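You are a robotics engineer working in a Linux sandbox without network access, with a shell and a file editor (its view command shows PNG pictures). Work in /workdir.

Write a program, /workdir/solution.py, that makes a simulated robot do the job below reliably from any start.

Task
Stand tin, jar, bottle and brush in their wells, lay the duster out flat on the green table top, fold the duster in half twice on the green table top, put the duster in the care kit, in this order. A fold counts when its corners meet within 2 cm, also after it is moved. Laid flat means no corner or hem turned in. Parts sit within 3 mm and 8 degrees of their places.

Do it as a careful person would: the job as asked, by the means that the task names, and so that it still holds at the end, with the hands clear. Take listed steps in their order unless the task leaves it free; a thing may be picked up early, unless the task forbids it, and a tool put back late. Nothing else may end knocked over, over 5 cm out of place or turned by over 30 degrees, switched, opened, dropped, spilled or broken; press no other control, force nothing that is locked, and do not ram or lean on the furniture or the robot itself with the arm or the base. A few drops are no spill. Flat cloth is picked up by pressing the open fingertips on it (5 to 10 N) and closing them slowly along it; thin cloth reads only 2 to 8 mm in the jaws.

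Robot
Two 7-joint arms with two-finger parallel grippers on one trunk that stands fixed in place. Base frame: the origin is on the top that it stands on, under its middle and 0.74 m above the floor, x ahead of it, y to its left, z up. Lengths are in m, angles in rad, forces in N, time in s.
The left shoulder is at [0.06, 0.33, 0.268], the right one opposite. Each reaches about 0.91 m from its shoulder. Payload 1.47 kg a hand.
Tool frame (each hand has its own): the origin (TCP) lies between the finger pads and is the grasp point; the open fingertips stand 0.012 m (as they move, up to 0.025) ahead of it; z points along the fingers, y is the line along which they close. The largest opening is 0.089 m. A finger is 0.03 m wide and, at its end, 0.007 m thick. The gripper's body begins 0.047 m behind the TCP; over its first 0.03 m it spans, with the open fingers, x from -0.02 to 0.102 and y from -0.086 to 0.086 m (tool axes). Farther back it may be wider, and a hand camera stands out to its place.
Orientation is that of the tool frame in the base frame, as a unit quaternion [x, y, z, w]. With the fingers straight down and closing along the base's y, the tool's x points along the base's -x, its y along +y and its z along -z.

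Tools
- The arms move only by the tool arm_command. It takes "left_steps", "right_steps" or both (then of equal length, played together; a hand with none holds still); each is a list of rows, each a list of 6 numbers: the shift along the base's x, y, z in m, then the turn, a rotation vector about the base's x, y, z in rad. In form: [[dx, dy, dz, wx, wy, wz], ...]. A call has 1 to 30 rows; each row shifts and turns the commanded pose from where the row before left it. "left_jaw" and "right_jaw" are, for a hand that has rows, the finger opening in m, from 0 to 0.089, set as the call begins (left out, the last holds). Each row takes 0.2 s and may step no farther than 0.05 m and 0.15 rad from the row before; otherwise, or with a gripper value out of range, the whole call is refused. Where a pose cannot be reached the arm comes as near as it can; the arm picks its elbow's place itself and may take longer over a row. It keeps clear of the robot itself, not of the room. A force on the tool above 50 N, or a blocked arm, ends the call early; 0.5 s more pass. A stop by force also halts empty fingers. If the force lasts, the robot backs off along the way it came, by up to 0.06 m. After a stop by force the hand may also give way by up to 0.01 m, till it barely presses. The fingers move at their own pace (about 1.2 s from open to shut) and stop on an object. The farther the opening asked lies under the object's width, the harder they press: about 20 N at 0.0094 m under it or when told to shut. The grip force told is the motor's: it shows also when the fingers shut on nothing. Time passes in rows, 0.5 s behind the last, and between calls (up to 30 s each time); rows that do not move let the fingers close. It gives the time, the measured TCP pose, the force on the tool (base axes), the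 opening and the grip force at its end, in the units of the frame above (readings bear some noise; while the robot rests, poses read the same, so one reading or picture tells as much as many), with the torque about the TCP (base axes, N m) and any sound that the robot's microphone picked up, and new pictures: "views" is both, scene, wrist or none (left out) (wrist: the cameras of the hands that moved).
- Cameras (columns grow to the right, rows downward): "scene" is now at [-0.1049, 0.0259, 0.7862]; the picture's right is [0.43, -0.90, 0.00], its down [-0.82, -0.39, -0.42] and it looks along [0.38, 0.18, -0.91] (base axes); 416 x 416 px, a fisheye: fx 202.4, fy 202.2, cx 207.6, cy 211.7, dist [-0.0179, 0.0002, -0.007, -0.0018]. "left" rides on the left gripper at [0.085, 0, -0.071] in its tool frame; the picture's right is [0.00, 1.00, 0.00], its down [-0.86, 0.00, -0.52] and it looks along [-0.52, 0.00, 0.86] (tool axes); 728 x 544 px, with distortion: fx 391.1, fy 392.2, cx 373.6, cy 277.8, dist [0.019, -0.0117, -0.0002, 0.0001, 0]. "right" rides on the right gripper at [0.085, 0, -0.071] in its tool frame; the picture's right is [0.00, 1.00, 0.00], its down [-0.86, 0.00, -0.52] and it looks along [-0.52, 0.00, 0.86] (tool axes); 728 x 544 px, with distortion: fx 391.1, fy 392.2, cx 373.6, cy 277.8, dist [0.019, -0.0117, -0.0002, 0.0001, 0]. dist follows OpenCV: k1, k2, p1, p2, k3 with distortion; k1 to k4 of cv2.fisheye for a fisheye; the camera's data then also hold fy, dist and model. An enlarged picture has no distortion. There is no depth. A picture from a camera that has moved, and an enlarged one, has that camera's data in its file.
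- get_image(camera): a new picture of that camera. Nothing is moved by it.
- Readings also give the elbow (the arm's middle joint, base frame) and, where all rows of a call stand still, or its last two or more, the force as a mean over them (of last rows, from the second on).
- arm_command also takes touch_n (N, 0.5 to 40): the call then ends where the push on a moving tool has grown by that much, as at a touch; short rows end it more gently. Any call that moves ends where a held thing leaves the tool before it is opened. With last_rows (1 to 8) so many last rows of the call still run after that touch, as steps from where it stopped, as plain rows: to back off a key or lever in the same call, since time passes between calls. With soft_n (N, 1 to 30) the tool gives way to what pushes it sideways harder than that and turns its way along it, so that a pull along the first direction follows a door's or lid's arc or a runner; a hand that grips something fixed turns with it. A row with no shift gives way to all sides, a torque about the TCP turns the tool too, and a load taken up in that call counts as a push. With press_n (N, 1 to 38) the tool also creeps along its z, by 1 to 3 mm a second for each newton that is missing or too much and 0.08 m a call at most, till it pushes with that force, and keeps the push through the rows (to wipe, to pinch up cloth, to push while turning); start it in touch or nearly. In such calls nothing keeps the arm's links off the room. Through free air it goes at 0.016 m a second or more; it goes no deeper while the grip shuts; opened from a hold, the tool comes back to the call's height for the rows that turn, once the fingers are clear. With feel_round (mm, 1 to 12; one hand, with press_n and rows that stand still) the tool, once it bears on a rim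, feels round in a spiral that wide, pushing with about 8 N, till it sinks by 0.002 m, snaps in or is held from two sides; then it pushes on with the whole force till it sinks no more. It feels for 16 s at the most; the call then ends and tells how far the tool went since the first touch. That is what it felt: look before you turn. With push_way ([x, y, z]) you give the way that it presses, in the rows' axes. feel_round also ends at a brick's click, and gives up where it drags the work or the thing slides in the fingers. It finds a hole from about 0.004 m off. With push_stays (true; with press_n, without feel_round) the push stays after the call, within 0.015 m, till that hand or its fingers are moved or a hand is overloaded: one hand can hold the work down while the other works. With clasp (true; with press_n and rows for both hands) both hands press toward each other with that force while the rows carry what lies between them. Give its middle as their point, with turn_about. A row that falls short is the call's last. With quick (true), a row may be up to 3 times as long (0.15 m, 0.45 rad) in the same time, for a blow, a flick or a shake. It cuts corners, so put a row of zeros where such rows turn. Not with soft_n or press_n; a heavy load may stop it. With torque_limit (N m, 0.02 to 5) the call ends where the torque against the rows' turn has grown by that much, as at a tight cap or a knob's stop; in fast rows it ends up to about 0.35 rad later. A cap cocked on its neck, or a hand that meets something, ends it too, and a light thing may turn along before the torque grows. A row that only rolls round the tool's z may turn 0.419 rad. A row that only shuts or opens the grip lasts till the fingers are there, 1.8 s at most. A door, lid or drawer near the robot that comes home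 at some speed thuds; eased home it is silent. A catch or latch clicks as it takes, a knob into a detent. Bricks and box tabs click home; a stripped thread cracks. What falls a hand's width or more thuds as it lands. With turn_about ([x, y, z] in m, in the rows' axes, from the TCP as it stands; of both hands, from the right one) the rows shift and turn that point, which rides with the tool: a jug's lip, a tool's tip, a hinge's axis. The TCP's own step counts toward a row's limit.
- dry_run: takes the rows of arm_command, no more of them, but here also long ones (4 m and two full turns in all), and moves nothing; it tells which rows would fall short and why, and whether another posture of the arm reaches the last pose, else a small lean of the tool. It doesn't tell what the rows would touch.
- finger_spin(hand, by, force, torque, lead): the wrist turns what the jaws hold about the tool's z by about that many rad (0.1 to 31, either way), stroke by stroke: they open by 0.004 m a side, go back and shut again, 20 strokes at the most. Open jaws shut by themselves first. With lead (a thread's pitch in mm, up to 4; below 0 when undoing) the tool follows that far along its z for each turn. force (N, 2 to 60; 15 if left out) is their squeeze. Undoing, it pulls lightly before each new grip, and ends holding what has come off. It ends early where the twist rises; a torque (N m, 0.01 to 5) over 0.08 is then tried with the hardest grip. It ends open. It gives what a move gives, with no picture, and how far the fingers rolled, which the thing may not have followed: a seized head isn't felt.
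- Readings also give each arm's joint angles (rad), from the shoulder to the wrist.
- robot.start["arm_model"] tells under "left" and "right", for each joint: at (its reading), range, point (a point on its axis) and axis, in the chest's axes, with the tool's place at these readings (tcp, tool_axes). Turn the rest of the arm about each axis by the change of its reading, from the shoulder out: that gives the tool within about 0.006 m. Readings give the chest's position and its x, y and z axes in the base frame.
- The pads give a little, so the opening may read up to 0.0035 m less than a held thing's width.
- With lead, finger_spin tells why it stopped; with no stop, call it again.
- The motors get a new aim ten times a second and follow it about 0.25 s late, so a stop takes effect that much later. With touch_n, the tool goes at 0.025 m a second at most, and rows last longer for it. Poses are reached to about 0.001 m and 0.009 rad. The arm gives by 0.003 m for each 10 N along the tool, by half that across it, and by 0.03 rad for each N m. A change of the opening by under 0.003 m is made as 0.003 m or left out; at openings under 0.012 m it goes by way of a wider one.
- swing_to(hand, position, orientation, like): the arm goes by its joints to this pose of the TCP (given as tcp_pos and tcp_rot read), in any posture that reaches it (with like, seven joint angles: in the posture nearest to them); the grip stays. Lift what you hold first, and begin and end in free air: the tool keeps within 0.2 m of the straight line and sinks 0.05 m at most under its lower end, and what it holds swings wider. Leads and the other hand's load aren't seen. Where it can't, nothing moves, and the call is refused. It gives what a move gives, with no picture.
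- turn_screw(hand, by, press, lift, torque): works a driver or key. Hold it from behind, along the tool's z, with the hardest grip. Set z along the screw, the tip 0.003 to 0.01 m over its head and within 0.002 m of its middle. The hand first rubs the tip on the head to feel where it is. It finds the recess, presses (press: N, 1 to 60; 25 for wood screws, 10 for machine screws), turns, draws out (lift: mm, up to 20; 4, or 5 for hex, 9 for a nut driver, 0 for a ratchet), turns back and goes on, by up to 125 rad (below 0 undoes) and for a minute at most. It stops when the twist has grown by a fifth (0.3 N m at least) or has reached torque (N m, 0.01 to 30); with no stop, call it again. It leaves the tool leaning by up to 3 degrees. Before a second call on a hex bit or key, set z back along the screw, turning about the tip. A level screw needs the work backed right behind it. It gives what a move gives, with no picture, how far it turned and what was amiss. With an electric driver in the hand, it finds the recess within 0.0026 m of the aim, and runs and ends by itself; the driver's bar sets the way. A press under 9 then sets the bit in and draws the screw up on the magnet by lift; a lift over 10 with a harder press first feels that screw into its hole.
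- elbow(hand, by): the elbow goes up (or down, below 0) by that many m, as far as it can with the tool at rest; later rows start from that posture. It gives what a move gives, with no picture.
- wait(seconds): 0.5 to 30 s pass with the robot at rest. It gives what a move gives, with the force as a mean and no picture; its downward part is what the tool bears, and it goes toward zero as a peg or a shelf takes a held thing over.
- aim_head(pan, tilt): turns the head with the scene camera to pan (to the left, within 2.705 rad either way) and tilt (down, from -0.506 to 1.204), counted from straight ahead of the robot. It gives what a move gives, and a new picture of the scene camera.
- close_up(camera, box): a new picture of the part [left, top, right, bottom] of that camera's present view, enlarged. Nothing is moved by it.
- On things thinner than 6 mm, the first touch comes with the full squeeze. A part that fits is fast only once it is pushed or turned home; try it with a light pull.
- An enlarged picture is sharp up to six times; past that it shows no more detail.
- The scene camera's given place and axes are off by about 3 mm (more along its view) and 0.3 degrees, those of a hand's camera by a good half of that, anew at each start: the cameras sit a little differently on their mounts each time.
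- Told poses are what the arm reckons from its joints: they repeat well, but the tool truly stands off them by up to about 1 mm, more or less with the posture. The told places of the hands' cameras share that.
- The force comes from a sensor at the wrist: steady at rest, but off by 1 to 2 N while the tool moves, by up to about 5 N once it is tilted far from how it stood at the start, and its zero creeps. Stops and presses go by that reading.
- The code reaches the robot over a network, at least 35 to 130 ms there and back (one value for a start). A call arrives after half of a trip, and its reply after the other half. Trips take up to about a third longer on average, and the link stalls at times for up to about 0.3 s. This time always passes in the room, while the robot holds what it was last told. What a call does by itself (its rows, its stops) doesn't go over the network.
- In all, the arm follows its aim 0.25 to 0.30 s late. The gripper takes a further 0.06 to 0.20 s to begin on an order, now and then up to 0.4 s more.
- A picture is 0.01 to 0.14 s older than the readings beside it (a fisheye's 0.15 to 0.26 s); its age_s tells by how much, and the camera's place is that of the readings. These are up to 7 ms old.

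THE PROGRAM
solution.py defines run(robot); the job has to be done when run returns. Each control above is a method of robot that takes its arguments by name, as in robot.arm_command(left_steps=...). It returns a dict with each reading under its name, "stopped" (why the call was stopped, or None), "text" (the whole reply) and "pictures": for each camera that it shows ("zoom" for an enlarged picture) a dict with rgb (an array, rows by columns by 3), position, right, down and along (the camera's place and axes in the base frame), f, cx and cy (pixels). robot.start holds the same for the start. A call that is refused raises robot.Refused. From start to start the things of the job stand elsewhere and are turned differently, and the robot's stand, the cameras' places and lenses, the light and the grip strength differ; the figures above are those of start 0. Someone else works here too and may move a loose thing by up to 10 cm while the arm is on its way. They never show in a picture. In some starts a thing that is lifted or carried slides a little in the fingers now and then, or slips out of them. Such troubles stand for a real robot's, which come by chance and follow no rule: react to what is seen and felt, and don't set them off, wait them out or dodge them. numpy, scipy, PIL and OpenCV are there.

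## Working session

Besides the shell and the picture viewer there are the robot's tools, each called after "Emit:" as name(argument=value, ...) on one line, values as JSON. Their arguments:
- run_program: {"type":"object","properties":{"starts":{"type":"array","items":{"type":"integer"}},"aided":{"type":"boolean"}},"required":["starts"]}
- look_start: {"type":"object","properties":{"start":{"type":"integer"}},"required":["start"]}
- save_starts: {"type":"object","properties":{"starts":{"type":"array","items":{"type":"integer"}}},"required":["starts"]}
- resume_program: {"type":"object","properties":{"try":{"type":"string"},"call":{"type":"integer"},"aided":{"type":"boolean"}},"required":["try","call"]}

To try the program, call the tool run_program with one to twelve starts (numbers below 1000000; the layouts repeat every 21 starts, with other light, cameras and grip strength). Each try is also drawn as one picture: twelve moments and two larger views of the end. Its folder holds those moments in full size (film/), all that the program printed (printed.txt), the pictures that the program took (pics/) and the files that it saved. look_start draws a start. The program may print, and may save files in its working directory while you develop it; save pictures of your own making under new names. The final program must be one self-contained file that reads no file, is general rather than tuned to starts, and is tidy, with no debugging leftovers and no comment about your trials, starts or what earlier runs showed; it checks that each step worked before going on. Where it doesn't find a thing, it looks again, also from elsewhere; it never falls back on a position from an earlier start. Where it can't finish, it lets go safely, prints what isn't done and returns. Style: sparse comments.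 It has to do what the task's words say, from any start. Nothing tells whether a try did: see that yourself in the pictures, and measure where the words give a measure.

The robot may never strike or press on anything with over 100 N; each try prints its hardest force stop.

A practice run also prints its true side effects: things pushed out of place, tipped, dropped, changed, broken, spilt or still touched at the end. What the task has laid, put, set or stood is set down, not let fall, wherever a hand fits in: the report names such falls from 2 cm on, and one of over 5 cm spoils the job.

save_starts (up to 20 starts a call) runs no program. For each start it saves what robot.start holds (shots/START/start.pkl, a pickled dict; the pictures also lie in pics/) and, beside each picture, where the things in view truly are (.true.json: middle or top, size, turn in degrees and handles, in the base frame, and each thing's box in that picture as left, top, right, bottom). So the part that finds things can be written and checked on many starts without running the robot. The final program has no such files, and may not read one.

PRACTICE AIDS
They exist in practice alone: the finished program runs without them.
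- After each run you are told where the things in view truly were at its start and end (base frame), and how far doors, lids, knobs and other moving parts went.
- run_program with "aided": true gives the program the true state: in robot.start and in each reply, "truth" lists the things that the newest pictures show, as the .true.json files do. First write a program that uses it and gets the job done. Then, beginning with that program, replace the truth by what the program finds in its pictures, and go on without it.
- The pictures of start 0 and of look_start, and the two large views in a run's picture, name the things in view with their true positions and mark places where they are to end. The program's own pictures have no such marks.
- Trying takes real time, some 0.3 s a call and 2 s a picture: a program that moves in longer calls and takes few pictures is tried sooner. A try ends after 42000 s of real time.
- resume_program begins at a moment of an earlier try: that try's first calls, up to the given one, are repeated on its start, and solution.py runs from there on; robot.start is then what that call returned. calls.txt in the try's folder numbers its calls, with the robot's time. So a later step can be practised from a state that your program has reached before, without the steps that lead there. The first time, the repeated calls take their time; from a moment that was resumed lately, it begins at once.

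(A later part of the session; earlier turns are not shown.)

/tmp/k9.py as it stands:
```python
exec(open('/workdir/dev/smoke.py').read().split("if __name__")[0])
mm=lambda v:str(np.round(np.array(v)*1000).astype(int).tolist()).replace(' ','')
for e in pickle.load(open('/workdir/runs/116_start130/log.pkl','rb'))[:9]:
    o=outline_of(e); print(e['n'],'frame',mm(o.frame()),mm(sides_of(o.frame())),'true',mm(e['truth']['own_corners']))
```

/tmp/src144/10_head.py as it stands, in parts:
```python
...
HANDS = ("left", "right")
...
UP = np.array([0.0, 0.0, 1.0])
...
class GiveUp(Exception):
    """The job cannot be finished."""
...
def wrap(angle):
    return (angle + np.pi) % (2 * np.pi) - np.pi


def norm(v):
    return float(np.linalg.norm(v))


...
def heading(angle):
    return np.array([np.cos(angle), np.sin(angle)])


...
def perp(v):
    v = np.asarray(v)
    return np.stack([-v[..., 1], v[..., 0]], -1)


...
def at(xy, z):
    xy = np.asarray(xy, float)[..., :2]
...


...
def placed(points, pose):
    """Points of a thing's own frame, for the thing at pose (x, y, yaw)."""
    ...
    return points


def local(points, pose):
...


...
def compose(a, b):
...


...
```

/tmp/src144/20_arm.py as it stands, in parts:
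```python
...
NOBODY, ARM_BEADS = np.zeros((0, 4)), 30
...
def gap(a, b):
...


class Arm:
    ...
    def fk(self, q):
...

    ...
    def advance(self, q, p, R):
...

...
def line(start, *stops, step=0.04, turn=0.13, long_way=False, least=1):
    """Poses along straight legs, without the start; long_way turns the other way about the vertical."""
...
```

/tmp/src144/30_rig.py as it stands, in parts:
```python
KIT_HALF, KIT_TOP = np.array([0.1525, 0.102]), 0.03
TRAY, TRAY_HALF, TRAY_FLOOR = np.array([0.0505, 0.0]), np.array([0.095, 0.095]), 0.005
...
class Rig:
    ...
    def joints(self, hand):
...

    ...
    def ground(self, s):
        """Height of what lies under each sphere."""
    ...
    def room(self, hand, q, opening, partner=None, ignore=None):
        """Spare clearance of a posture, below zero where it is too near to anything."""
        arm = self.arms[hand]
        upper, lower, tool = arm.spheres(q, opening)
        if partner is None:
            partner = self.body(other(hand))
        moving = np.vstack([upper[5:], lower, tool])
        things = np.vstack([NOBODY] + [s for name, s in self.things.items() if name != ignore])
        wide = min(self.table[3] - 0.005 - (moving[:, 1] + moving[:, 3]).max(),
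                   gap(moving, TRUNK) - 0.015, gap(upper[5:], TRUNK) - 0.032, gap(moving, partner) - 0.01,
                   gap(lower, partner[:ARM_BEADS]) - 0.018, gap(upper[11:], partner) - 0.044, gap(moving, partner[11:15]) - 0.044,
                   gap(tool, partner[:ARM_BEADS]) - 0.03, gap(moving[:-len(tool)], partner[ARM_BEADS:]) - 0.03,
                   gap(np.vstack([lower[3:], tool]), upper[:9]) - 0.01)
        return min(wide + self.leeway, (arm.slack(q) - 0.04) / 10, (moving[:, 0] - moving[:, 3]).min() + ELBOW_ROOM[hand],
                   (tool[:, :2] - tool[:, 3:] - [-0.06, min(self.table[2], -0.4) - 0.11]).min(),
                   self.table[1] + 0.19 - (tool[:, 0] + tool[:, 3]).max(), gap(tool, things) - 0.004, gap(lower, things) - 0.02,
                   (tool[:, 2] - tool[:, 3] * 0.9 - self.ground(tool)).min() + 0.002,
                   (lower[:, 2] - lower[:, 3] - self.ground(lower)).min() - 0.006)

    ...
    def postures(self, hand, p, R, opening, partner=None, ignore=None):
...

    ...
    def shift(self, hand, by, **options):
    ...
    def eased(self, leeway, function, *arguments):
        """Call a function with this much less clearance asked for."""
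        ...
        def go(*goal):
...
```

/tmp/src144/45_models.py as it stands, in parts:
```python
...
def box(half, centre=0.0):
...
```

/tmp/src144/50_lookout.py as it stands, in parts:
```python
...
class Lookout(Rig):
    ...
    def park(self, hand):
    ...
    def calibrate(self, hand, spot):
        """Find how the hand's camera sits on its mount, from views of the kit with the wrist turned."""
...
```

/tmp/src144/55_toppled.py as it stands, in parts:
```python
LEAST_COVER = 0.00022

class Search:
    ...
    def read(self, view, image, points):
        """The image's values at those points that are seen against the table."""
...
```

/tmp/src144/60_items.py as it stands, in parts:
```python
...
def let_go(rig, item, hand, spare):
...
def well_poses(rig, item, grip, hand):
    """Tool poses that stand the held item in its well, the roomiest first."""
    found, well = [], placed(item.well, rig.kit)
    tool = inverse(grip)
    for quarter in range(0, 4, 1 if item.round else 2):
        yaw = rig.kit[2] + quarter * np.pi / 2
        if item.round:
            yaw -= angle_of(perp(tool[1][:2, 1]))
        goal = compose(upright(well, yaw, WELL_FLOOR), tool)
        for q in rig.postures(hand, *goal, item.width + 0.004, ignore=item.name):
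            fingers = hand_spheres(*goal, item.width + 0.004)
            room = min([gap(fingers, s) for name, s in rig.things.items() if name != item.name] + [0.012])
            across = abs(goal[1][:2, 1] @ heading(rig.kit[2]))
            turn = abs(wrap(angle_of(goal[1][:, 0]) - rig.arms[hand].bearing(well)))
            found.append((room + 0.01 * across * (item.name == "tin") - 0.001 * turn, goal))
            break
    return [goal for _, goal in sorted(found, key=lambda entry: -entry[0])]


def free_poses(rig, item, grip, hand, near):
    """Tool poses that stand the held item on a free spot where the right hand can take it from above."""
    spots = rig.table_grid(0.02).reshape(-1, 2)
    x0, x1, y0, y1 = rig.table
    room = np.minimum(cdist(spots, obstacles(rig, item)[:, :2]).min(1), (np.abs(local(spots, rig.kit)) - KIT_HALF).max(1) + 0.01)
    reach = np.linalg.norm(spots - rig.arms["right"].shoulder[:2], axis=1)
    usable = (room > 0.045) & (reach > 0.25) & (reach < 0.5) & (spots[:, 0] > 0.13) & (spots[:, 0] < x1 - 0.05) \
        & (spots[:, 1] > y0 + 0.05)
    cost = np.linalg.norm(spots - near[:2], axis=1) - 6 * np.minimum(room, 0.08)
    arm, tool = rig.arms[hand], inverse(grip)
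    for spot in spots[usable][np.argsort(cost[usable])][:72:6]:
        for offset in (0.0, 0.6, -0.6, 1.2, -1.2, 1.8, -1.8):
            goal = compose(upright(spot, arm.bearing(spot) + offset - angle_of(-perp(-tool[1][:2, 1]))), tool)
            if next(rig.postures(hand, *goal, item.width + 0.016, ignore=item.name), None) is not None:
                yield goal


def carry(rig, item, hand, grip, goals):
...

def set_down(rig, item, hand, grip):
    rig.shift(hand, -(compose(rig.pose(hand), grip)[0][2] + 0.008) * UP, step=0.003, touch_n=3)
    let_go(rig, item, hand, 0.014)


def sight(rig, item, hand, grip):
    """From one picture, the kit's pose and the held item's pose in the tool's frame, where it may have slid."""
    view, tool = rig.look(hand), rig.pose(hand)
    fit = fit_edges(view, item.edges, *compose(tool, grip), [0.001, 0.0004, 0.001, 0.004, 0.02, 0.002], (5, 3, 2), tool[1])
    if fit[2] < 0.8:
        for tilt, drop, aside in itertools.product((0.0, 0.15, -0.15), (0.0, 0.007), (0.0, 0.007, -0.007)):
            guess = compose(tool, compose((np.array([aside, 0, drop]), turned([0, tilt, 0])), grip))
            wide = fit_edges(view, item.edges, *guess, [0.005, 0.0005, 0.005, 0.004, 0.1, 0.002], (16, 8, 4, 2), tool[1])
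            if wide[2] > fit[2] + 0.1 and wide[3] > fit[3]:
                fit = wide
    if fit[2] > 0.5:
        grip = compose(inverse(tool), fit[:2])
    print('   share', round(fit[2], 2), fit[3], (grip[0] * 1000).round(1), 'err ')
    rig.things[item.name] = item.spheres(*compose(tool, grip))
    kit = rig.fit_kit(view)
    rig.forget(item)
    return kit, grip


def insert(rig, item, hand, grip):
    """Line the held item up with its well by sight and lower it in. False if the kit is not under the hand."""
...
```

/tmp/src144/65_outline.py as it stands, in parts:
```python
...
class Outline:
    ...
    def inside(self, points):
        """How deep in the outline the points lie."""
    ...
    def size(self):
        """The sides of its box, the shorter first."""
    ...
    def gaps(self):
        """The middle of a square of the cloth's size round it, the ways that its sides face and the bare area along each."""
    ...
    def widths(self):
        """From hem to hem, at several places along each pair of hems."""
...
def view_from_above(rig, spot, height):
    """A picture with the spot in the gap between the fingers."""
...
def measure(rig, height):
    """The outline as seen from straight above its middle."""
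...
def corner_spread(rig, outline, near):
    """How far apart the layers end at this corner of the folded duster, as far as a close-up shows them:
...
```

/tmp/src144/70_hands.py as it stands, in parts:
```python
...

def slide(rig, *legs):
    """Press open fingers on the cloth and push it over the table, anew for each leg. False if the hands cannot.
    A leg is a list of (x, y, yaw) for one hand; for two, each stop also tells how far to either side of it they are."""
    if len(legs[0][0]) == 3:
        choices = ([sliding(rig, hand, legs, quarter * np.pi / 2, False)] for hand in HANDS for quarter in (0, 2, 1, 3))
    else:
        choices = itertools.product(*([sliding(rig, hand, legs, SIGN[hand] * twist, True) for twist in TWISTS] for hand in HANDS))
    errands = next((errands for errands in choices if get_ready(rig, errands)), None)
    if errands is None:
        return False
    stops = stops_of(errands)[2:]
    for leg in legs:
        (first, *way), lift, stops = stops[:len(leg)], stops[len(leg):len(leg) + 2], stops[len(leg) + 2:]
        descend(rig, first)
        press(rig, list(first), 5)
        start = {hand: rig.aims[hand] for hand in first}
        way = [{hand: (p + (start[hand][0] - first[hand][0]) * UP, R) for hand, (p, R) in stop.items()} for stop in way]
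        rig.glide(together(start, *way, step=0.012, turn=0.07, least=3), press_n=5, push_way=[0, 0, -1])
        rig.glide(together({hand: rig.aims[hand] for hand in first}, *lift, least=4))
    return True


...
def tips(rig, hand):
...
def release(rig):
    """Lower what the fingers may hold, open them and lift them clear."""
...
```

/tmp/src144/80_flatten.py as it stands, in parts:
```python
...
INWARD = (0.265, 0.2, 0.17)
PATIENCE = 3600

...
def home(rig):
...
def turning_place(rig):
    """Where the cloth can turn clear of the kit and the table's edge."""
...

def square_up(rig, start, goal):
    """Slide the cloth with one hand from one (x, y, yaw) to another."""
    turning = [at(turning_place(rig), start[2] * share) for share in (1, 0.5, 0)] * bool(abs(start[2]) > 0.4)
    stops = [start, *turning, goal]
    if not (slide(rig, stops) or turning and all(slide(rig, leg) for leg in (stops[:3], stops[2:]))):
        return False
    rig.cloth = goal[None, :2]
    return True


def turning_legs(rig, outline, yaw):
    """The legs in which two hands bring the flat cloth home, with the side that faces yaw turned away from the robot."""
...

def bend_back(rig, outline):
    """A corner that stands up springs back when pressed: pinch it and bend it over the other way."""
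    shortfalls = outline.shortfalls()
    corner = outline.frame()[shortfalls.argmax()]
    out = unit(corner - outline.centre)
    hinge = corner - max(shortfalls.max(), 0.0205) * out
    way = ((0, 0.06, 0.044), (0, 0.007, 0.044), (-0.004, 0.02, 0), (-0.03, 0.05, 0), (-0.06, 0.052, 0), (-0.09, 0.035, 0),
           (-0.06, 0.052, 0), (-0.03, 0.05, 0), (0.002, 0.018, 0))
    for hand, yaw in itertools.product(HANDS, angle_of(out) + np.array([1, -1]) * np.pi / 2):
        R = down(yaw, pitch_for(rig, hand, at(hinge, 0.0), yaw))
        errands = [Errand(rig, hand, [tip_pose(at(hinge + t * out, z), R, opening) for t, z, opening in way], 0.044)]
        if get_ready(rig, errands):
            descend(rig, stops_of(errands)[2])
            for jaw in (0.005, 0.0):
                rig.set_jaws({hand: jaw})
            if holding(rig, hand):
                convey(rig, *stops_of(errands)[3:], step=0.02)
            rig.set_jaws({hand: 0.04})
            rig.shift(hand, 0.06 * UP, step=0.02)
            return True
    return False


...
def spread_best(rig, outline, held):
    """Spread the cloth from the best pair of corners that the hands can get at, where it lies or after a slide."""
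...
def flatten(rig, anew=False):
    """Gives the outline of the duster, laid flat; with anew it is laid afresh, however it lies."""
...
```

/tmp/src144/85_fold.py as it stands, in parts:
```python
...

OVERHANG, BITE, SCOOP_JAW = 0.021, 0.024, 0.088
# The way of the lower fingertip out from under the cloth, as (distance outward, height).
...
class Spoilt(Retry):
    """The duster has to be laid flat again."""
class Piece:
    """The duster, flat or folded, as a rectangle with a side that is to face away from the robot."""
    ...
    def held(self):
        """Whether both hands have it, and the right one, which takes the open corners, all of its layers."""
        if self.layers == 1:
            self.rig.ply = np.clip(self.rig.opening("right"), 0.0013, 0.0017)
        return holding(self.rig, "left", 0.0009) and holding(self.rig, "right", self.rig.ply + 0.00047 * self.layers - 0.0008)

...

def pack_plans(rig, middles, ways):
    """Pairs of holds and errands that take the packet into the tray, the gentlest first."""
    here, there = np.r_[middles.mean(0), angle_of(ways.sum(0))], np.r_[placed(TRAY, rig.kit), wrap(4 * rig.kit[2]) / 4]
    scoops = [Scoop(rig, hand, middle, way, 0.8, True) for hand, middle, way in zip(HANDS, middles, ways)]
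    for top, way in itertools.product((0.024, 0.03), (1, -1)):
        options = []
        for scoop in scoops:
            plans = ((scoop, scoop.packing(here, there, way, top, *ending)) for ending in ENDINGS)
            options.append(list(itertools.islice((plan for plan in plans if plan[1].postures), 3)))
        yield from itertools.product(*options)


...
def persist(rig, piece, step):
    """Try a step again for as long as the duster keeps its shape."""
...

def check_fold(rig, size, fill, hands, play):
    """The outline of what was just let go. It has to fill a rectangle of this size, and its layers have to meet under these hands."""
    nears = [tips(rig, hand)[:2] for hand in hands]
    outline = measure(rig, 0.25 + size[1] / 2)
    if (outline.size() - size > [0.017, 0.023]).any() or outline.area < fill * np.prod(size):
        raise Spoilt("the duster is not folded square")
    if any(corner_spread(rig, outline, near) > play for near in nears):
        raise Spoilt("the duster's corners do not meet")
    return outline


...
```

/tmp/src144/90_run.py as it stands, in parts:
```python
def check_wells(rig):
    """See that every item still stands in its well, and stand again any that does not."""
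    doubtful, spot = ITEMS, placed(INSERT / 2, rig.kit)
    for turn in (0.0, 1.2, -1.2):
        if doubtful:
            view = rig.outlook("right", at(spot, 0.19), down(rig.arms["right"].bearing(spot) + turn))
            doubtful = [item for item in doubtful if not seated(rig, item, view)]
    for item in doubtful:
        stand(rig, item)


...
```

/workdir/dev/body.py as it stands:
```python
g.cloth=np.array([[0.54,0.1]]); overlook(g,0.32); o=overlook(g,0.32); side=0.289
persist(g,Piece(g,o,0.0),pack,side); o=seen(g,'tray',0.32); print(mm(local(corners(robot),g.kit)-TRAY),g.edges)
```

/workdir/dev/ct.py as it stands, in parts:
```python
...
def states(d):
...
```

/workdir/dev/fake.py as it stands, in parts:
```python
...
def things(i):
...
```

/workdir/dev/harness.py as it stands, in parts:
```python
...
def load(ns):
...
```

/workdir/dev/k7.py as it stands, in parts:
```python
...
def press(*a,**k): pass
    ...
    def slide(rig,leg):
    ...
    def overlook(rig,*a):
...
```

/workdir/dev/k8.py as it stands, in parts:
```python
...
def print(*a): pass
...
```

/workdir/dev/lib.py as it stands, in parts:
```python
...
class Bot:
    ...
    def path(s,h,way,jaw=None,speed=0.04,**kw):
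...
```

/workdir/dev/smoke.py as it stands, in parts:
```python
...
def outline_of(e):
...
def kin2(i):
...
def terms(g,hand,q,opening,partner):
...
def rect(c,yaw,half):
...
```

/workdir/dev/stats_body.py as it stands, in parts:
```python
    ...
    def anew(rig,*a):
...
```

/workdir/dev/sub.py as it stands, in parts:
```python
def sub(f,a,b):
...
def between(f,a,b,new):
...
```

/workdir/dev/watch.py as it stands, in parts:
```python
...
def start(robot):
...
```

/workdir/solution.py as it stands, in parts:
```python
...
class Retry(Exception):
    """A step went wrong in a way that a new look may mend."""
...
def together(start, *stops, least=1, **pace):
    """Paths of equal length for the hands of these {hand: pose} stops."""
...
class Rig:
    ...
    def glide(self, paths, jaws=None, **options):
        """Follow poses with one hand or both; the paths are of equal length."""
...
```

```bash
cd /workdir && cat src/50_lookout.py
```

```text
# ---------------------------------------------------------------- finding things

PARKED = {"left": ([0.36, 0.24, 0.33], down(0.0, 0.35)), "right": ([0.33, -0.385, 0.33], down(0.0, 0.35))}
OUTLOOKS = [("right", [0.33, -0.2, 0.42], down(0.0, 0.05)), ("right", [0.37, -0.2, 0.36], down(0.0, 0.55)),
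            ("right", [0.27, -0.06, 0.33], down(0.6, 0.1)), ("right", [0.3, -0.36, 0.3], down(-0.2, -0.1)),
            ("left", [0.36, 0.2, 0.38], down(0.0, 0.1)), ("right", [0.45, -0.2, 0.3], down(1.2, 0.3)),
            ("right", [0.4, -0.25, 0.3], down(-1.2, 0.3))]


class Lookout(Rig):
    def __init__(self, robot):
        super().__init__(robot)
        self.poses, self.filled, self.doubted, self.mounts = {}, set(), set(), {}
        self.cloth, self.green, self.ply = np.zeros((0, 2)), False, 0.0015
        self.chance = np.random.default_rng(0)

    def view(self, reply, camera):
        view = View(reply["pictures"][camera], self.mounts.get(camera, np.zeros(6)), camera)
        return view.behind(np.vstack([self.body(hand) for hand in HANDS] + [TRUNK]))

    def look(self, camera):
        return self.view(self.call("get_image", camera=camera), camera)

    def close_up(self, view, point):
        half = np.array([64, 48])
        middle = np.clip(view.project(point), half, np.array(view.grey.shape[::-1]) - half - 1).astype(int)
        reply = self.call("close_up", camera=view.camera, box=np.r_[middle - half, middle + half].tolist())
        return View(reply["pictures"]["zoom"], view.mount, view.camera, view.gain)

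    def extend_table(self, view):
        grid = plan_grid([0.3, 0.0], 0.8, 0.005)
        self.green = self.green | ndimage.binary_opening(view.sample("table", at(grid, 0.0))[0] > 0.7, iterations=3)
        labels = ndimage.label(ndimage.binary_dilation(self.green, iterations=10))[0] * self.green
        points = grid[self.green & (labels == np.bincount(labels[self.green], minlength=1).argmax())]
        if len(points) > 4000:
            self.table = np.percentile(points, [0.3, 99.7], axis=0).T.ravel()

    def find_edge(self, view):
        """Note where the green ends in a view from above, along the lines that nothing lies on."""
        xs = self.table[1] + np.arange(-0.04, 0.03, 0.0005)
        points = at(np.stack(np.meshgrid(xs, np.arange(-0.15, 0.45, 0.004)), -1), 0.0)
        (green, seen), cloth = view.sample("table", points), view.sample("orange", points)[0]
        free = (seen.min(1) > 0.99) & (cloth.max(1) < 0.5) & (green[:, :20].min(1) > 0.5) & (green[:, -10:].max(1) < 0.5)
        if free.sum() > 20 and view.eye[0] < self.table[1] - 0.03:
            self.edges.append(np.median(xs[(green[free] > 0.5).sum(1)]))

    def find_table(self):
        self.extend_table(self.view(self.state, "scene"))
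        for pan in (0.0, 0.7, -0.7):
            if self.table is None:
                self.extend_table(self.view(self.call("aim_head", pan=pan, tilt=1.15), "scene"))
        if self.table is None:
            raise GiveUp("the green table top is not in sight")

    def table_grid(self, cell):
        x0, x1, y0, y1 = self.table
        return plan_grid([(x0 + x1) / 2, (y0 + y1) / 2], [(x1 - x0) / 2 + 0.02, (y1 - y0) / 2 + 0.02], cell)

    def park(self, hand):
        return self.arrived(hand, *PARKED[hand], 0.02) or self.travel(hand, *PARKED[hand])

    def outlook(self, hand, p, R):
        parked = self.park(other(hand))
        if not self.travel(hand, p, R) or not parked:
            self.park(other(hand))
            self.travel(hand, p, R)
        return self.look(hand)

    def fit_kit(self, view):
        """The kit's pose as this view has it, or None; the known pose follows."""
        view = view.behind([s for spheres in self.things.values() for s in spheres])

        def guesses():
            if self.kit is not None:
                yield self.kit
            for _, place in match(view, KIT_PATCHES, 0.19, np.arange(90) * np.pi / 45, self.table_grid(0.004)):
                yield place

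        best = None, None, 0.0, 0
        for guess in guesses():
            fit = fit_edges(view, lambda eye: kit_edges(eye, self.filled), *upright(guess, guess[2]),
                            [0.01, 0.01, 0.005, 0.005, 0.005, 0.1], (16, 16, 8, 4, 3))
            if fit[2] > best[2] and (fit[2] > 0.6 and fit[3] > 45 or fit[2] > 0.5 and fit[3] > 120):
                best = fit
            if best[2] > 0.8:
                break
        p, R = best[:2]
        if p is None:
            return None
        self.kit = np.r_[p[:2], angle_of(R[:, 0])]
        for item in (item for item in ITEMS if item.name in self.filled):
            self.note(item, upright(placed(item.well, self.kit), self.kit[2], WELL_FLOOR))
        return p, R

    def calibrate(self, hand, spot):
        """Find how the hand's camera sits on its mount, from views of the kit with the wrist turned."""
        corners, sightings = at(INSERT / 2 + 0.1 * heading(np.arange(4) * np.pi / 2).T, INSERT_TOP), []
        for turn in (0.0, 1.4, -1.4):
            if self.travel(hand, at(spot, 0.19), down(self.arms[hand].bearing(spot) + turn)):
                view = self.look(hand)
                kit = self.fit_kit(view)
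                if kit:
                    sightings.append((view, (corners @ kit[1].T + kit[0] - view.eye) @ view.axes))

        def misses(x):
            seen = [view.eye + (x[:3] + c @ turned(x[3:6]).T) @ view.axes.T for view, c in sightings]
            return np.r_[(np.array(seen) - placed(corners, x[6:])).ravel() / 0.0004, x[:6] / 0.003]

        if sightings:
            fit = least_squares(misses, np.r_[np.zeros(6), self.kit])
            print('mount', (fit.x[:6] * 1000).round(1), len(sightings), np.abs(fit.fun[:-6]).max())
            if np.abs(fit.fun[:-6]).max() < 7:
                self.mounts[hand], self.kit = fit.x[:6], fit.x[6:]

    def note(self, item, pose):
        self.poses[item.name], self.things[item.name] = pose, item.spheres(*pose)

    def forget(self, item):
        self.poses.pop(item.name, None)
        self.things.pop(item.name, None)

    def find(self, view, item, grid):
        """Where the item stands upright in this view, on the table or in the kit; None if it is not seen."""
        best, pose = 0.0, None
        known = self.poses.get(item.name)
        places = match(view, item.patches, 0.06, item.yaws, grid, count=4)
        for score, place in places + ([(0.5, np.r_[known[0][:2], angle_of(known[1][:, 0])])] if known else []):
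            if score < 0.2 or place[0] < 0.0:
                continue
            base = 0.0
            if self.kit is not None and box(KIT_HALF)(local(place[:2], self.kit)):
                base = WELL_FLOOR if box(INSERT_HALF, INSERT)(local(place[:2], self.kit)) else TRAY_FLOOR
            ray = at(place, item.height) - view.eye
            guess = upright(place[:2] + ray[:2] * base / ray[2], place[2], base)
            p, R, share, count = fit_edges(view, item.edges, *guess, [0.005, 0.005, 0.003, 0.005, 0.005, 0.1], (10, 5, 3))
            if share > 0.6 and count >= 24 and share + 0.3 * score > best:
                best, pose = share + 0.3 * score, upright(p, angle_of(R[:, 0]), base)
        return pose

    def survey(self, wanted):
        """Look over the table till the kit and the wanted items are found."""
        missing = {item.name for item in wanted} | {"kit"}
        for number, outlook in enumerate(OUTLOOKS):
            view = self.outlook(*outlook)
            self.extend_table(view)
            if "kit" in missing and self.fit_kit(view):
                missing.remove("kit")
            for item in ITEMS:
                if item.name not in self.filled and (number == 0 or item.name in missing):
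                    pose = self.find(view, item, self.table_grid(0.002))
                    if pose:
                        self.note(item, pose)
                        missing.discard(item.name)
            if number == 0:
                grid = self.table_grid(0.01)
                orange = view.sample("orange", at(grid, 0.015))[0] > 0.5
                self.cloth = grid[orange & ndimage.binary_dilation(ndimage.binary_erosion(orange, iterations=2), iterations=6)]
            if not missing:
                break
        return missing
```

```bash
cd /workdir && cat > /tmp/a.py <<'EOF'
exec(open('/workdir/dev/ct.py').read().split("\nif __name__")[0])
d='/workdir/runs/144_start219'; g=kin2(219%21); g.berth=0; g.things={k:v for k,v in g.things.items() if k in('tin','jar')}
S={s['n']:s for s in states(d)}; arm=g.arms['right']
for n in (122,123): print(terms(g,'right',S[n]['q']['right'],0.03,NOBODY))
q=S[121]['q']['right']; a=arm.fk(q)[:2]; b=arm.fk(S[122]['q']['right'])[:2]
for pose in line(a,(a[0]+0.046*UP,a[1]),b,(b[0]-0.046*UP,b[1]),step=0.02,turn=0.1): q=arm.advance(q,*pose); print(q.round(2),terms(g,'right',q,0.03,NOBODY))
EOF
python /tmp/a.py | (head -2; tail -7); cat dev/u2.py
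```

```text
('lthings', 0.013)
('lthings', -0.01)
exec(open('/workdir/dev/smoke.py').read().split("if __name__")[0])
class Found(Exception): pass
class S:
    def confirm(s,v): raise Found()
rng=np.random.default_rng(int(sys.argv[1]))
for n in range(int(sys.argv[2])):
    i=rng.integers(21); k=n%4; item=ITEMS[k]; g=kin2(i); g.berth=0; g.leeway=0.005
    for it in ITEMS[k:]: g.forget(it)
    yaw=rng.integers(4)*np.pi/2+rng.normal(0,0.1); R=turned(yaw*UP)@turned([np.pi/2,0,0]); ext=np.abs(R@[item.length/2,item.width/2,0])[:2]*0+np.abs(R[:2,0])*item.length/2+np.abs(R[:2,2])*item.height/2
    inside=rng.random()<0.5; ax=rng.integers(2); sg=rng.choice([-1,1])
    if inside: c=rng.uniform(-1,1,2)*(TRAY_HALF-ext); c[ax]=sg*(TRAY_HALF-ext)[ax]; c+=TRAY
    else: c=rng.uniform(-1,1,2)*KIT_HALF; c[ax]=sg*(KIT_HALF+ext)[ax]
    pose=compose(upright(g.kit,g.kit[2]),(at(c,item.width/2+TRAY_FLOOR*inside)-R@item.middle,R)); g.note(item,pose); t=time.time(); r='none'
    try:
        for spare, quarters, hand in itertools.product((0.018, 0.006), range(3), HANDS[::-1]):
            g.park(other(hand))
            for way in turning_grasps(g,item,pose,quarters): turn_up(g,hand,S(),spare,*way)
    except Found: r=(spare,quarters,hand,round(way[0].width,3))
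    print(i,item.name,'in' if inside else 'out',c.round(3),'axis along wall' if abs(R[ax,2])<0.5 else 'foot to wall' if R[ax,2]*sg*(1 if inside else -1)<0 else 'top to wall',r,round(time.time()-t),flush=True)
```

```bash
cd /workdir && cat > /tmp/e.py <<'EOF'
import sys,re; sys.path.insert(0,'/workdir/dev')
from sub import *
# debugging prints
for f in ('50_lookout','55_toppled','60_items','80_flatten'):
    p=f'/workdir/src/{f}.py'; L=open(p).read().split('\n')
    open(p,'w').write('\n'.join(l for l in L if not (l.strip().startswith('print(') and 'trouble' not in l)))
sub('src/30_rig.py','''gap(np.vstack([lower[3:], tool]), upper[:9]) - 0.01)''','''gap(np.vstack([lower[3:], tool]), upper[:9]) - 0.01, 2 * (gap(lower[:4], partner[15:19]) - 0.038))''')
sub('src/30_rig.py','''(lower[:, 2] - lower[:, 3] - self.ground(lower)).min() - 0.006)''','''(lower[:, 2] - lower[:, 3] - self.ground(lower) - np.repeat([0.02, 0.006], [11, 4])).min())''')
between('src/60_items.py','def set_down(','def sight(','''def set_down(rig, item, hand, grip):
    """Stand the held item on the table: right here if the arm has room to sink."""
    for _ in range(2):
        p, R = pose = rig.pose(hand)
        descent = line(pose, (p - compose(pose, grip)[0][2] * UP, R), step=0.01)
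        if rig.eased(0.004, rig.trace, hand, rig.joints(hand), descent, item.width):
            break
        carry(rig, item, hand, grip, free_poses(rig, item, grip, hand, p))
    rig.shift(hand, -(compose(rig.pose(hand), grip)[0][2] + 0.008) * UP, step=0.003, touch_n=3)
    let_go(rig, item, hand, 0.014)


''')
between('src/80_flatten.py','def square_up(','def bend_back(','''def turning_legs(rig, outline, start, goal):
    """The legs in which two hands slide the cloth from an (x, y, yaw) to a point and no yaw, and how deep inside it they press."""
    middle, yaw, count = start[:2], start[2], 1 + int(abs(start[2]) > 1.9)
    ways, half = perp(heading((np.arange(count) + 0.5) * yaw / count).T), yaw / count / 2
    radii = [*np.linspace(0.09 / max(np.cos(half), abs(np.sin(half))), 0.09, 5), 0.085]
    depths = [outline.inside(middle + radius * np.vstack([ways, -ways])).min() for radius in radii]
    radius, depth = next((choice for choice in zip(radii, depths) if choice[1] > 0.035), (radii[-1], depths[-1]))
    legs = [[[*turning_place(rig), angle, radius] for angle in np.linspace(half, -half, 5) if abs(yaw) > 0.4] for _ in range(count)]
    legs[0].insert(0, [*middle, half, radius])
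    legs[-1].append([*goal[:2], -half, radius])
    return legs, depth


def square_up(rig, outline, start, goal):
    """Slide the cloth from one (x, y, yaw) to another. Two hands keep an open cloth smooth where one may pleat it."""
    turning = [at(turning_place(rig), start[2] * share) for share in (1, 0.5, 0)] * bool(abs(start[2]) > 0.4)
    stops, (legs, depth) = [start, *turning, goal], turning_legs(rig, outline, start, goal)
    if not (turning and depth > 0.015 and slide(rig, *legs) or slide(rig, stops)
            or turning and all(slide(rig, leg) for leg in (stops[:3], stops[2:]))):
        return False
    rig.cloth = goal[None, :2]
    return True


def bring_home(rig, outline, yaw, wipe):
    """Turn the side that faces yaw away from the robot. To wipe it, slide it out over the table's far edge and back,
    which turns out what is tucked under it."""
    (x, y), middle, legs = home(rig), outline.gaps()[0], []
    if abs(yaw) > 0.1 or norm(middle - home(rig)) > 0.012:
        legs = turning_legs(rig, outline, np.r_[middle, yaw], home(rig))[0]
    legs += [[[x + ahead, y, 0, 0.09] for ahead in leg] for leg in ((-0.02, 0.1), (0.04, -0.085))] * wipe
    if not (slide(rig, *legs) or slide(rig, *(np.array(leg)[:, :3] for leg in legs))):
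        return False
    rig.cloth = home(rig)[None]
    return True


''')
sub('src/80_flatten.py','square_up(rig, start, goal):\n        raise','square_up(rig, outline, start, goal):\n        raise')
sub('src/80_flatten.py','PATIENCE = 3600','# By the robot\'s clock, when the duster is no longer laid anew.\nPATIENCE = 4800')
sub('src/85_fold.py','self.rig.ply + 0.00047 * self.layers - 0.0008','self.rig.ply + 0.00053 * self.layers - 0.00089')
between('src/85_fold.py','def check_fold(',None,'''def smooth_pleat(rig, outline, size, corner):
    """Where the packet has buckled in the tray, draw its foot back. Gives its outline then."""
    place = tray_place(rig)
    way, missing = np.sign(local(corner, place)[0]), size[0] * (1.02 - outline.area / np.prod(size))
    foot = np.percentile(way * local(outline.rim, place)[:, 0], 12)
    pull, y = min(missing, foot + TRAY_HALF[0] - 0.012), local(outline.centre, place)[1]
    if pull < 0.011 or not slide(rig, [[*placed([way * (foot + 0.022 - x), y], place), place[2]] for x in (0, pull)]):
        return outline
    return overlook(rig, 0.25 + size[1] / 2)


def check_fold(rig, size, hands, play, excess, in_tray=False):
    """The outline of what was just let go. Its layers have to meet under these hands, and to cover a rectangle of this size
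    and little more. Not all that is amiss can be seen, so the limits are tight while there is time to begin again."""
    nears = [tips(rig, hand)[:2] for hand in hands]
    outline = measure(rig, 0.25 + size[1] / 2)
    if in_tray:
        outline = smooth_pleat(rig, outline, size, nears[0])
    mercy = np.interp(rig.state["clock"], [0.35 * PATIENCE, 0.8 * PATIENCE], [0, 1])
    if (outline.size() - size > [0.017, 0.023]).any() or not 0.845 < outline.area / np.prod(size) < 1 + excess + 0.04 * mercy:
        raise Spoilt("the duster is not folded square")
    if any(corner_spread(rig, outline, near) > play + mercy * (MEET - play) for near in nears):
        raise Spoilt("the duster's corners do not meet")
    if in_tray and not box(TRAY_HALF + 0.002, TRAY)(local(outline.rim, rig.kit)).all():
        raise Spoilt("the duster does not lie inside the tray")
    return outline


def put_away(rig):
    """Lay the duster flat, fold it twice and pack it; after a poor fold, begin again."""
    rig.berth = 0.008
    for attempt in itertools.count():
        try:
            if "left" not in rig.mounts and rig.park("right"):
                rig.calibrate("left", np.array([min(rig.kit[0], 0.4), max(rig.kit[1] + 0.06, -0.1)]))
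            outline = flatten(rig, anew=attempt > 0)
            side = np.median(outline.widths())
            # A quarter turn to the left before each next step brings the open corners to the far right.
            persist(rig, Piece(rig, outline, 0.0, (side, side)), fold)
            outline = check_fold(rig, (side / 2, side), HANDS, 0.012, 0.1)
            persist(rig, Piece(rig, outline, -np.pi / 2, (side, side / 2)), fold)
            outline = check_fold(rig, (side / 2, side / 2), ["right"], 0.015, 0.095)
            persist(rig, Piece(rig, outline, -np.pi / 2, (side / 2, side / 2)), pack)
            check_fold(rig, (side / 2, side / 2), ["right"], 0.0175, 0.055, in_tray=True)
            return
        except Retry as trouble:
            print(trouble)
            release(rig)
        if rig.state["clock"] > PATIENCE - 400:
            raise GiveUp("the duster does not lie neatly folded in the kit")


''')
sub('src/85_fold.py','''def pack_plans(rig, middles, ways):''','''def tray_place(rig):
    """The tray's middle, and the way of its sides that is nearest to straight ahead."""
    return np.r_[placed(TRAY, rig.kit), wrap(4 * rig.kit[2]) / 4]


def pack_plans(rig, middles, ways):''')
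sub('src/85_fold.py','np.r_[placed(TRAY, rig.kit), wrap(4 * rig.kit[2]) / 4]\n    scoops','tray_place(rig)\n    scoops')
sub('src/85_fold.py','OVERHANG, BITE, SCOOP_JAW = 0.021, 0.024, 0.088','MEET, OVERHANG, BITE, SCOOP_JAW = 0.02, 0.021, 0.024, 0.088')
sub('src/90_run.py','def check_wells(rig):','# ---------------------------------------------------------------- the job\n\ndef check_wells(rig):')
EOF
python /tmp/e.py && cat dev/k9.py && sed -n 1,25p dev/harness.py && (python dev/k7.py 0 1 2 3 4 5 6 7 8 9 10 > /tmp/k7a.txt 2>&1 & python dev/k7.py 11 12 13 14 15 16 17 18 19 20 > /tmp/k7b.txt 2>&1; wait; cat /tmp/k7a.txt /tmp/k7b.txt)
```

```text
exec(open('/workdir/dev/smoke.py').read().split("if __name__")[0])
def press(*a,**k): pass
_g=get_ready; _s=sliding
def sliding(rig,hand,legs,twist,paired):
    e=_s(rig,hand,legs,twist,paired); e.tag=f'{hand[0]}{twist/np.pi*(SIGN[hand] if paired else 1):g}'; e.legs=len(legs); return e
def get_ready(rig,errands):
    ok=_g(rig,errands)
    if ok: log.append(str(errands[0].legs)+''.join(e.tag for e in errands))
    return ok
for i in map(int,sys.argv[1:]):
    R=[]
    for yaw in (0.05,1.6,-1.6,3.1):
        t=time.time(); g=kin2(i); g.edges=[0.5485 if i in (1,8,17,19) else 0.5985]; c=np.array([g.edge-0.15,lane(g)]); log=[]
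        view_from_above(g,c,0.46); ok=bring_home(g,square(c,yaw),yaw,True); R.append(f"{'+'.join(log)}{'' if ok else ' FAIL'} {time.time()-t:.0f}s")
    print(i,' | '.join(R),flush=True)
"""Loads the program from src/ and wraps the robot to log and record."""
import glob, pickle, time, sys, os
import numpy as np, cv2
np.set_printoptions(precision=4, suppress=True, linewidth=170)
def source():
    return ''.join(open(f).read() for f in sorted(glob.glob('/workdir/src/*.py')))
def load(ns):
    src=source()
    path=os.path.abspath('prog.py') if '/runs/' in os.getcwd() else '/tmp/prog.py'
    open(path,'w').write(src)
    exec(compile(src,path,'exec'),ns)
class Spy:
    def __init__(s,robot,loud=False):
        s.loud=loud; s.robot=robot; s.Refused=robot.Refused; s.start=dict(robot.start); s.n=0; s.t0=time.time(); s.tag=''; s.truth=s.start.get('truth'); s.last=s.start; s.k=0
        if 'arm_model' not in s.start:
            s.start['arm_model']=pickle.load(open('/workdir/shots/0/start.pkl','rb'))['arm_model']
        os.makedirs('rec',exist_ok=True)
    def __getattr__(s,name):
        def f(**kw):
            try: r=getattr(s.robot,name)(**kw)
            except s.Refused as e:
                open('trace.txt','a').write(f'   REFUSED {name} {str(e)[:300]}\n'); raise
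            s.n+=1; s.last={**s.last,**r}
            if r.get('truth'): s.truth=r['truth']
            extra=[l for l in r['text'].split('\n') if not l.startswith(('clock','left_','right_','chest','head','hardest','stops so','left joints','right joints'))]
s2 0 F1 s1 s1 F2 s1 packed 99 5 26
s2 1 F1 s1 s1 F2 s1 packed 97 6 51
s2 2 F1 s1 s1 F2 s1 packed 101 4 51
s2 3 F1 s1 s1 F2 s1 packed 95 3 32
s2 4 F1 s1 s1 F2 s1 packed 102 5 28
s2 5 F1 s1 s1 F2 s1 packed 119 6 31
s2 6 F1 s1 s1 F2 s1 packed 124 5 39
s2 7 F1 s1 s1 F2 s1 packed 96 6 54
s2 8 F1 s1 s1 F2 s1 packed 95 9 44
s2 9 F1 s1 s1 F2 s1 packed 98 4 25
s2 10 F1 s1 s1 F2 s1 packed 109 7 35
s2 11 F1 s1 s1 F2 s1 packed 114 4 35
s2 12 F1 s1 s1 F2 s1 packed 222 4 54
s2 13 F1 s1 s1 F2 s1 packed 100 5 31
s2 14 F1 s1 s1 F2 s1 packed 99 5 45
s2 15 F1 s1 s1 F2 s1 packed 115 5 28
s2 16 F1 s1 s1 F2 s1 packed 97 4 23
s2 17 F1 s1 s1 F2 s1 packed 96 6 33
s2 18 F1 s1 s1 F2 s1 packed 101 4 29
s2 19 F1 s1 s1 F2 s1 packed 97 10 45
s2 20 F1 s1 s1 F2 s1 packed 117 6 31
```

```bash
cd /workdir && cat > dev/k10.py <<'EOF'
exec(open('/workdir/dev/k9.py').read().split("\nfor i in map")[0])
def overlook(*a): return 'looked'
def entry(run,n): return [e for e in pickle.load(open(f'/workdir/runs/{run}/log.pkl','rb')) if e['n']==n][0]
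for i in range(0,21,2):
    g=kin2(i); log=[]; P=tray_place(g); o=rect(placed([0.017,0],P),P[2],np.array([0.06,0.075])); view_from_above(g,o.centre,0.32)
    print(i,smooth_pleat(g,o,(0.1445,0.1445),placed([0.07,-0.1],P))=='looked',log,(local(tips(g,'left' if log[0][1]=='l' else 'right'),P)*1000).round(),end='; ')
print()
def spread(*a): return None
class Done(Exception): pass
def overlook(*a): raise Done()
for run,n in (('144_start229',340),('144_start229',410),('144_start229',489),('144_start229',540),('144_start217',791),('144_start217',832),('144_start217',633)):
    i=int(run[-3:])%21; g=kin2(i); g.edges=[0.5485 if i in (1,8,17,19) else 0.5985]; e=entry(run,n); o=outline_of(e); log=[]; t=time.time(); view_from_above(g,o.centre,0.46)
    try: spread_best(g,o,[])
    except (Done,Retry) as x: print(run,n,repr(x),log,len(g.robot.log),round(time.time()-t),flush=True)
EOF
(python dev/k10.py > /tmp/k10.txt 2>&1 & python dev/k9.py 0 1 7 12 13 > /tmp/k9.txt 2>&1; wait; cat /tmp/k10.txt /tmp/k9.txt)
```

```text
0 True ['1l0'] [-43.   0.]; 2 True ['1l0'] [-43.   0.]; 4 True ['1l0'] [-42.   0.]; 6 True ['1l0'] [-42.   0.]; 8 True ['1l0'] [-43.   0.]; 10 True ['1l1.5'] [-43.  -3.]; 12 True ['1l0'] [-43.   0.]; 14 True ['1l0'] [-43.   0.]; 16 True ['1l0'] [-43.   0.]; 18 True ['1l0'] [-43.   0.]; 20 True ['1l0'] [-41.   1.]; 
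144_start229 340 Done() ['1l0r0'] 13 7
144_start229 410 Done() ['2l0r-0.25'] 15 6
144_start229 489 Done() ['1l0r-0.25'] 13 8
144_start229 540 Done() ['2l0r0'] 17 7
144_start217 791 Done() ['1l0'] 14 2
144_start217 832 Done() ['1l0'] 13 1
144_start217 633 Done() ['1l0'] 11 2
0 3l0r0 2s | 3l0r0 3s | 3l0r0 3s | 4l0r0 5s
1 3l0r0 2s | 3l0r0 3s | 3l0r0 4s | 4l0r0 5s
7 3l0r0 2s | 3l0r0 3s | 3l0r0 5s | 4l0r0 4s
12 3l0r0 2s | 3l0r0 3s | 3l0r0 3s | 4l0r0 5s
13 3l0r0 2s | 3l0r0 3s | 3l0r0 3s | 4l0r0 6s
```

```bash
cd /workdir && cat > /tmp/e.py <<'EOF'
import sys,re; sys.path.insert(0,'/workdir/dev')
from sub import *
sub('src/70_hands.py','def slide(rig, *legs):','def slide(rig, *legs, quarters=(0, 2, 1, 3)):')
sub('src/70_hands.py','for quarter in (0, 2, 1, 3))','for quarter in quarters)')
sub('src/70_hands.py','''        rig.glide(together(start, *way, step=0.012, turn=0.07, least=3), press_n=5, push_way=[0, 0, -1])
''','''        paths = together(start, *way, step=0.012, turn=0.07, least=3)
        if not rig.eased(0.006, make_room, rig, paths):
            raise Retry("the arms have no room to slide the duster")
        rig.glide(paths, press_n=5, push_way=[0, 0, -1])
''')
sub('src/85_fold.py','''    if pull < 0.011 or not slide(rig, [[*placed([way * (foot + 0.022 - x), y], place), place[2]] for x in (0, pull)]):
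        return outline
    return overlook(rig, 0.25 + size[1] / 2)
''','''    leg = [[*placed([way * (foot + 0.022 - x), y], place), place[2]] for x in (0, pull)]
    return overlook(rig, 0.25 + size[1] / 2) if pull > 0.011 and slide(rig, leg, quarters=(0, 2)) else outline
''')
EOF
python /tmp/e.py; python dev/build.py; python -m pyflakes solution.py 2>&1 | head; cat > dev/dead.py <<'EOF'
import ast,collections,builtins
s=open('/workdir/solution.py').read(); t=ast.parse(s); used=collections.Counter(); defs=set()
for n in ast.walk(t):
    if isinstance(n,ast.Name): (used.update([n.id]) if isinstance(n.ctx,ast.Load) else defs.add(n.id))
    elif isinstance(n,ast.Attribute): (used.update([n.attr]) if isinstance(n.ctx,ast.Load) else defs.add(n.attr))
    elif isinstance(n,(ast.FunctionDef,ast.ClassDef)): defs.add(n.name)
print('unused',sorted(d for d in defs if not used[d] and not d.startswith('_')))
for f in ast.walk(t):
    if isinstance(f,ast.FunctionDef):
        L={n.id for n in ast.walk(f) if isinstance(n,ast.Name) and isinstance(n.ctx,ast.Load)}; S={n.id for n in ast.walk(f) if isinstance(n,ast.Name) and isinstance(n.ctx,ast.Store)}|{a.arg for a in f.args.args}
        if S-L-{'_','self'}: print(f.name,S-L-{'_','self'})
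import symtable
G={}; exec(compile(s,'s','exec'),G)
def walk(tb):
    for y in tb.get_symbols():
        if y.is_global() and y.get_name() not in G and not hasattr(builtins,y.get_name()): print('undefined',tb.get_name(),y.get_name())
    for c in tb.get_children(): walk(c)
walk(symtable.symtable(s,'s','exec'))
print('longest',max(map(len,s.split('\n'))),'lines',s.count('\n'))
EOF
python dev/dead.py; grep -n "#" solution.py | grep -v -e "-----"; grep -n -B3 -e "^# -----" solution.py | grep -v "^--" | cut -c1-60 | awk 'NR%4==2||NR%4==0' | paste - - | cut -c1-100; python dev/k10.py | head -1
```

```text
python3.13: No module named pyflakes
unused []
tin_edges {'eye'}
well_poses {'q'}
free_poses {'y1', 'x0'}
undefined top y
undefined top z
longest 153 lines 2673
545:# Bands of log(red / green), log(blue / green) and brightness, once the table has been given its true colour.
1076:            # Bare metal mirrors the table unless it faces up.
1722:        # Near the upright, or with the forearm folded onto the shoulder, the left arm swings its elbow out to the wall.
1998:# How far from the far edge a draw toward the robot may end; the first leaves nothing hanging over it.
2000:# By the robot's clock, when the duster is no longer laid anew.
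2337:# The way of the lower fingertip out from under the cloth, as (distance outward, height).
2339:# Leans of a folding hand at the start, on top and at the end; the flatter the hand, the less the cloth is strained.
2342:# How a packing hand ends: its lean, and how much of the way it has rolled from hanging cloth to lying cloth.
2441:        # Outward, ahead, up and the opening: the finger follows a drooping corner out as it lifts it.
2630:            # A quarter turn to the left before each next step brings the open corners to the far right.
113-	115:# ------------------------------------------------------
540-	542:# ------------------------------------------------------
717-	719:# ------------------------------------------------------
873-	875:# ------------------------------------------------------
1119-	1121:# -----------------------------------------------------
1489-	1491:# -----------------------------------------------------
1694-	1696:# -----------------------------------------------------
1993-	1995:# -----------------------------------------------------
2332-	2334:# -----------------------------------------------------
2643-	2645:# -----------------------------------------------------
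0 True ['1l0'] [-43.   0.]; 2 True ['1l0'] [-43.   0.]; 4 True ['1l0'] [-42.   0.]; 6 True ['1l0'] [-42.   0.]; 8 True ['1l0'] [-43.   0.]; 10 True ['1r0'] [-44.   0.]; 12 True ['1l0'] [-43.   0.]; 14 True ['1l0'] [-43.   0.]; 16 True ['1l0'] [-43.   0.]; 18 True ['1l0'] [-43.   0.]; 20 True ['1l0'] [-41.   1.]; Traceback (most recent call last):
  File "/workdir/dev/k10.py", line 13, in <module>
    try: spread_best(g,o,[])
         ~~~~~~~~~~~^^^^^^^^
  File "/tmp/prog.py", line 2292, in spread_best
    outline = overlook(rig)
  File "/workdir/dev/k10.py", line 10, in overlook
    def overlook(*a): raise Done()
                      ^^^^^^^^^^^^
Done

During handling of the above exception, another exception occurred:

Traceback (most recent call last):
  File "/workdir/dev/k10.py", line 14, in <module>
    except (Done,Retry) as x: print(run,n,repr(x),log,len(g.robot.log),round(time.time()-t),flush=True)
                              ~~~~~^^^^^^^^^^^^^^^^^^^^^^^^^^^^^^^^^^^^^^^^^^^^^^^^^^^^^^^^^^^^^^^^^^^^
BrokenPipeError: [Errno 32] Broken pipe
Exception ignored on flushing sys.stdout:
BrokenPipeError: [Errno 32] Broken pipe
```

```bash
cd /workdir && cat > /tmp/e.py <<'EOF'
import sys,re; sys.path.insert(0,'/workdir/dev')
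from sub import *
sub('src/60_items.py','''        for q in rig.postures(hand, *goal, item.width + 0.004, ignore=item.name):
            fingers''','''        if next(rig.postures(hand, *goal, item.width + 0.004, ignore=item.name), None) is not None:
            fingers''')
sub('src/60_items.py','''0.001 * turn, goal))
            break
''','''0.001 * turn, goal))
''')
sub('src/60_items.py','    x0, x1, y0, y1 = rig.table\n','    _, x1, y0, _ = rig.table\n')
sub('src/30_rig.py','KIT_HALF, KIT_TOP = np','# ---------------------------------------------------------------- moving\n\nKIT_HALF, KIT_TOP = np')
sub('src/55_toppled.py','LEAST_COVER = 0.00022','# ---------------------------------------------------------------- finding toppled things\n\nLEAST_COVER = 0.00022')
EOF
python /tmp/e.py; for f in src/[1-8]*.py; do python - "$f" <<'EOF'
import sys; f=sys.argv[1]; s=open(f).read().rstrip('\n')+'\n\n\n'; open(f,'w').write(s)
EOF
done; python dev/build.py; python dev/dead.py; awk 'length>140' solution.py | wc -l; sed -n 118,126p runs/144_start219/calls.txt | cut -c1-300; python dev/u2.py 1 6
```

```text
unused []
tin_edges {'eye'}
undefined top y
undefined top z
longest 153 lines 2676
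5
118 187.4 s get_image
119 188.8 s arm_command
120 191.6 s arm_command
121 193.1 s arm_command
122 197.9 s arm_command
123 201.6 s arm_command
124 203.3 s arm_command
125 206.3 s swing_to
126 207.2 s arm_command
9 tin in [0.025 0.079] top to wall (0.018, 1, 'right', np.float64(0.052)) 1
5 jar out [-0.175  0.008] foot to wall (0.018, 0, 'right', 0.041) 2
17 bottle in [-0.002 -0.015] foot to wall (0.018, 0, 'right', 0.034) 0
18 brush out [-0.19   0.098] axis along wall (0.018, 1, 'right', np.float64(0.036)) 1
15 tin out [-0.104 -0.13 ] axis along wall (0.018, 1, 'right', np.float64(0.028)) 1
8 jar out [0.177 0.085] axis along wall (0.018, 1, 'right', np.float64(0.042)) 1
```

```bash
cd /workdir && python dev/build.py && wc -l solution.py && python -c "import ast;ast.parse(open('solution.py').read())" && python dev/dead.py; grep -n "truth\|open(\|pickle\|imwrite" solution.py | head
```

```text
2676 solution.py
unused []
tin_edges {'eye'}
undefined top y
undefined top z
longest 153 lines 2676
```

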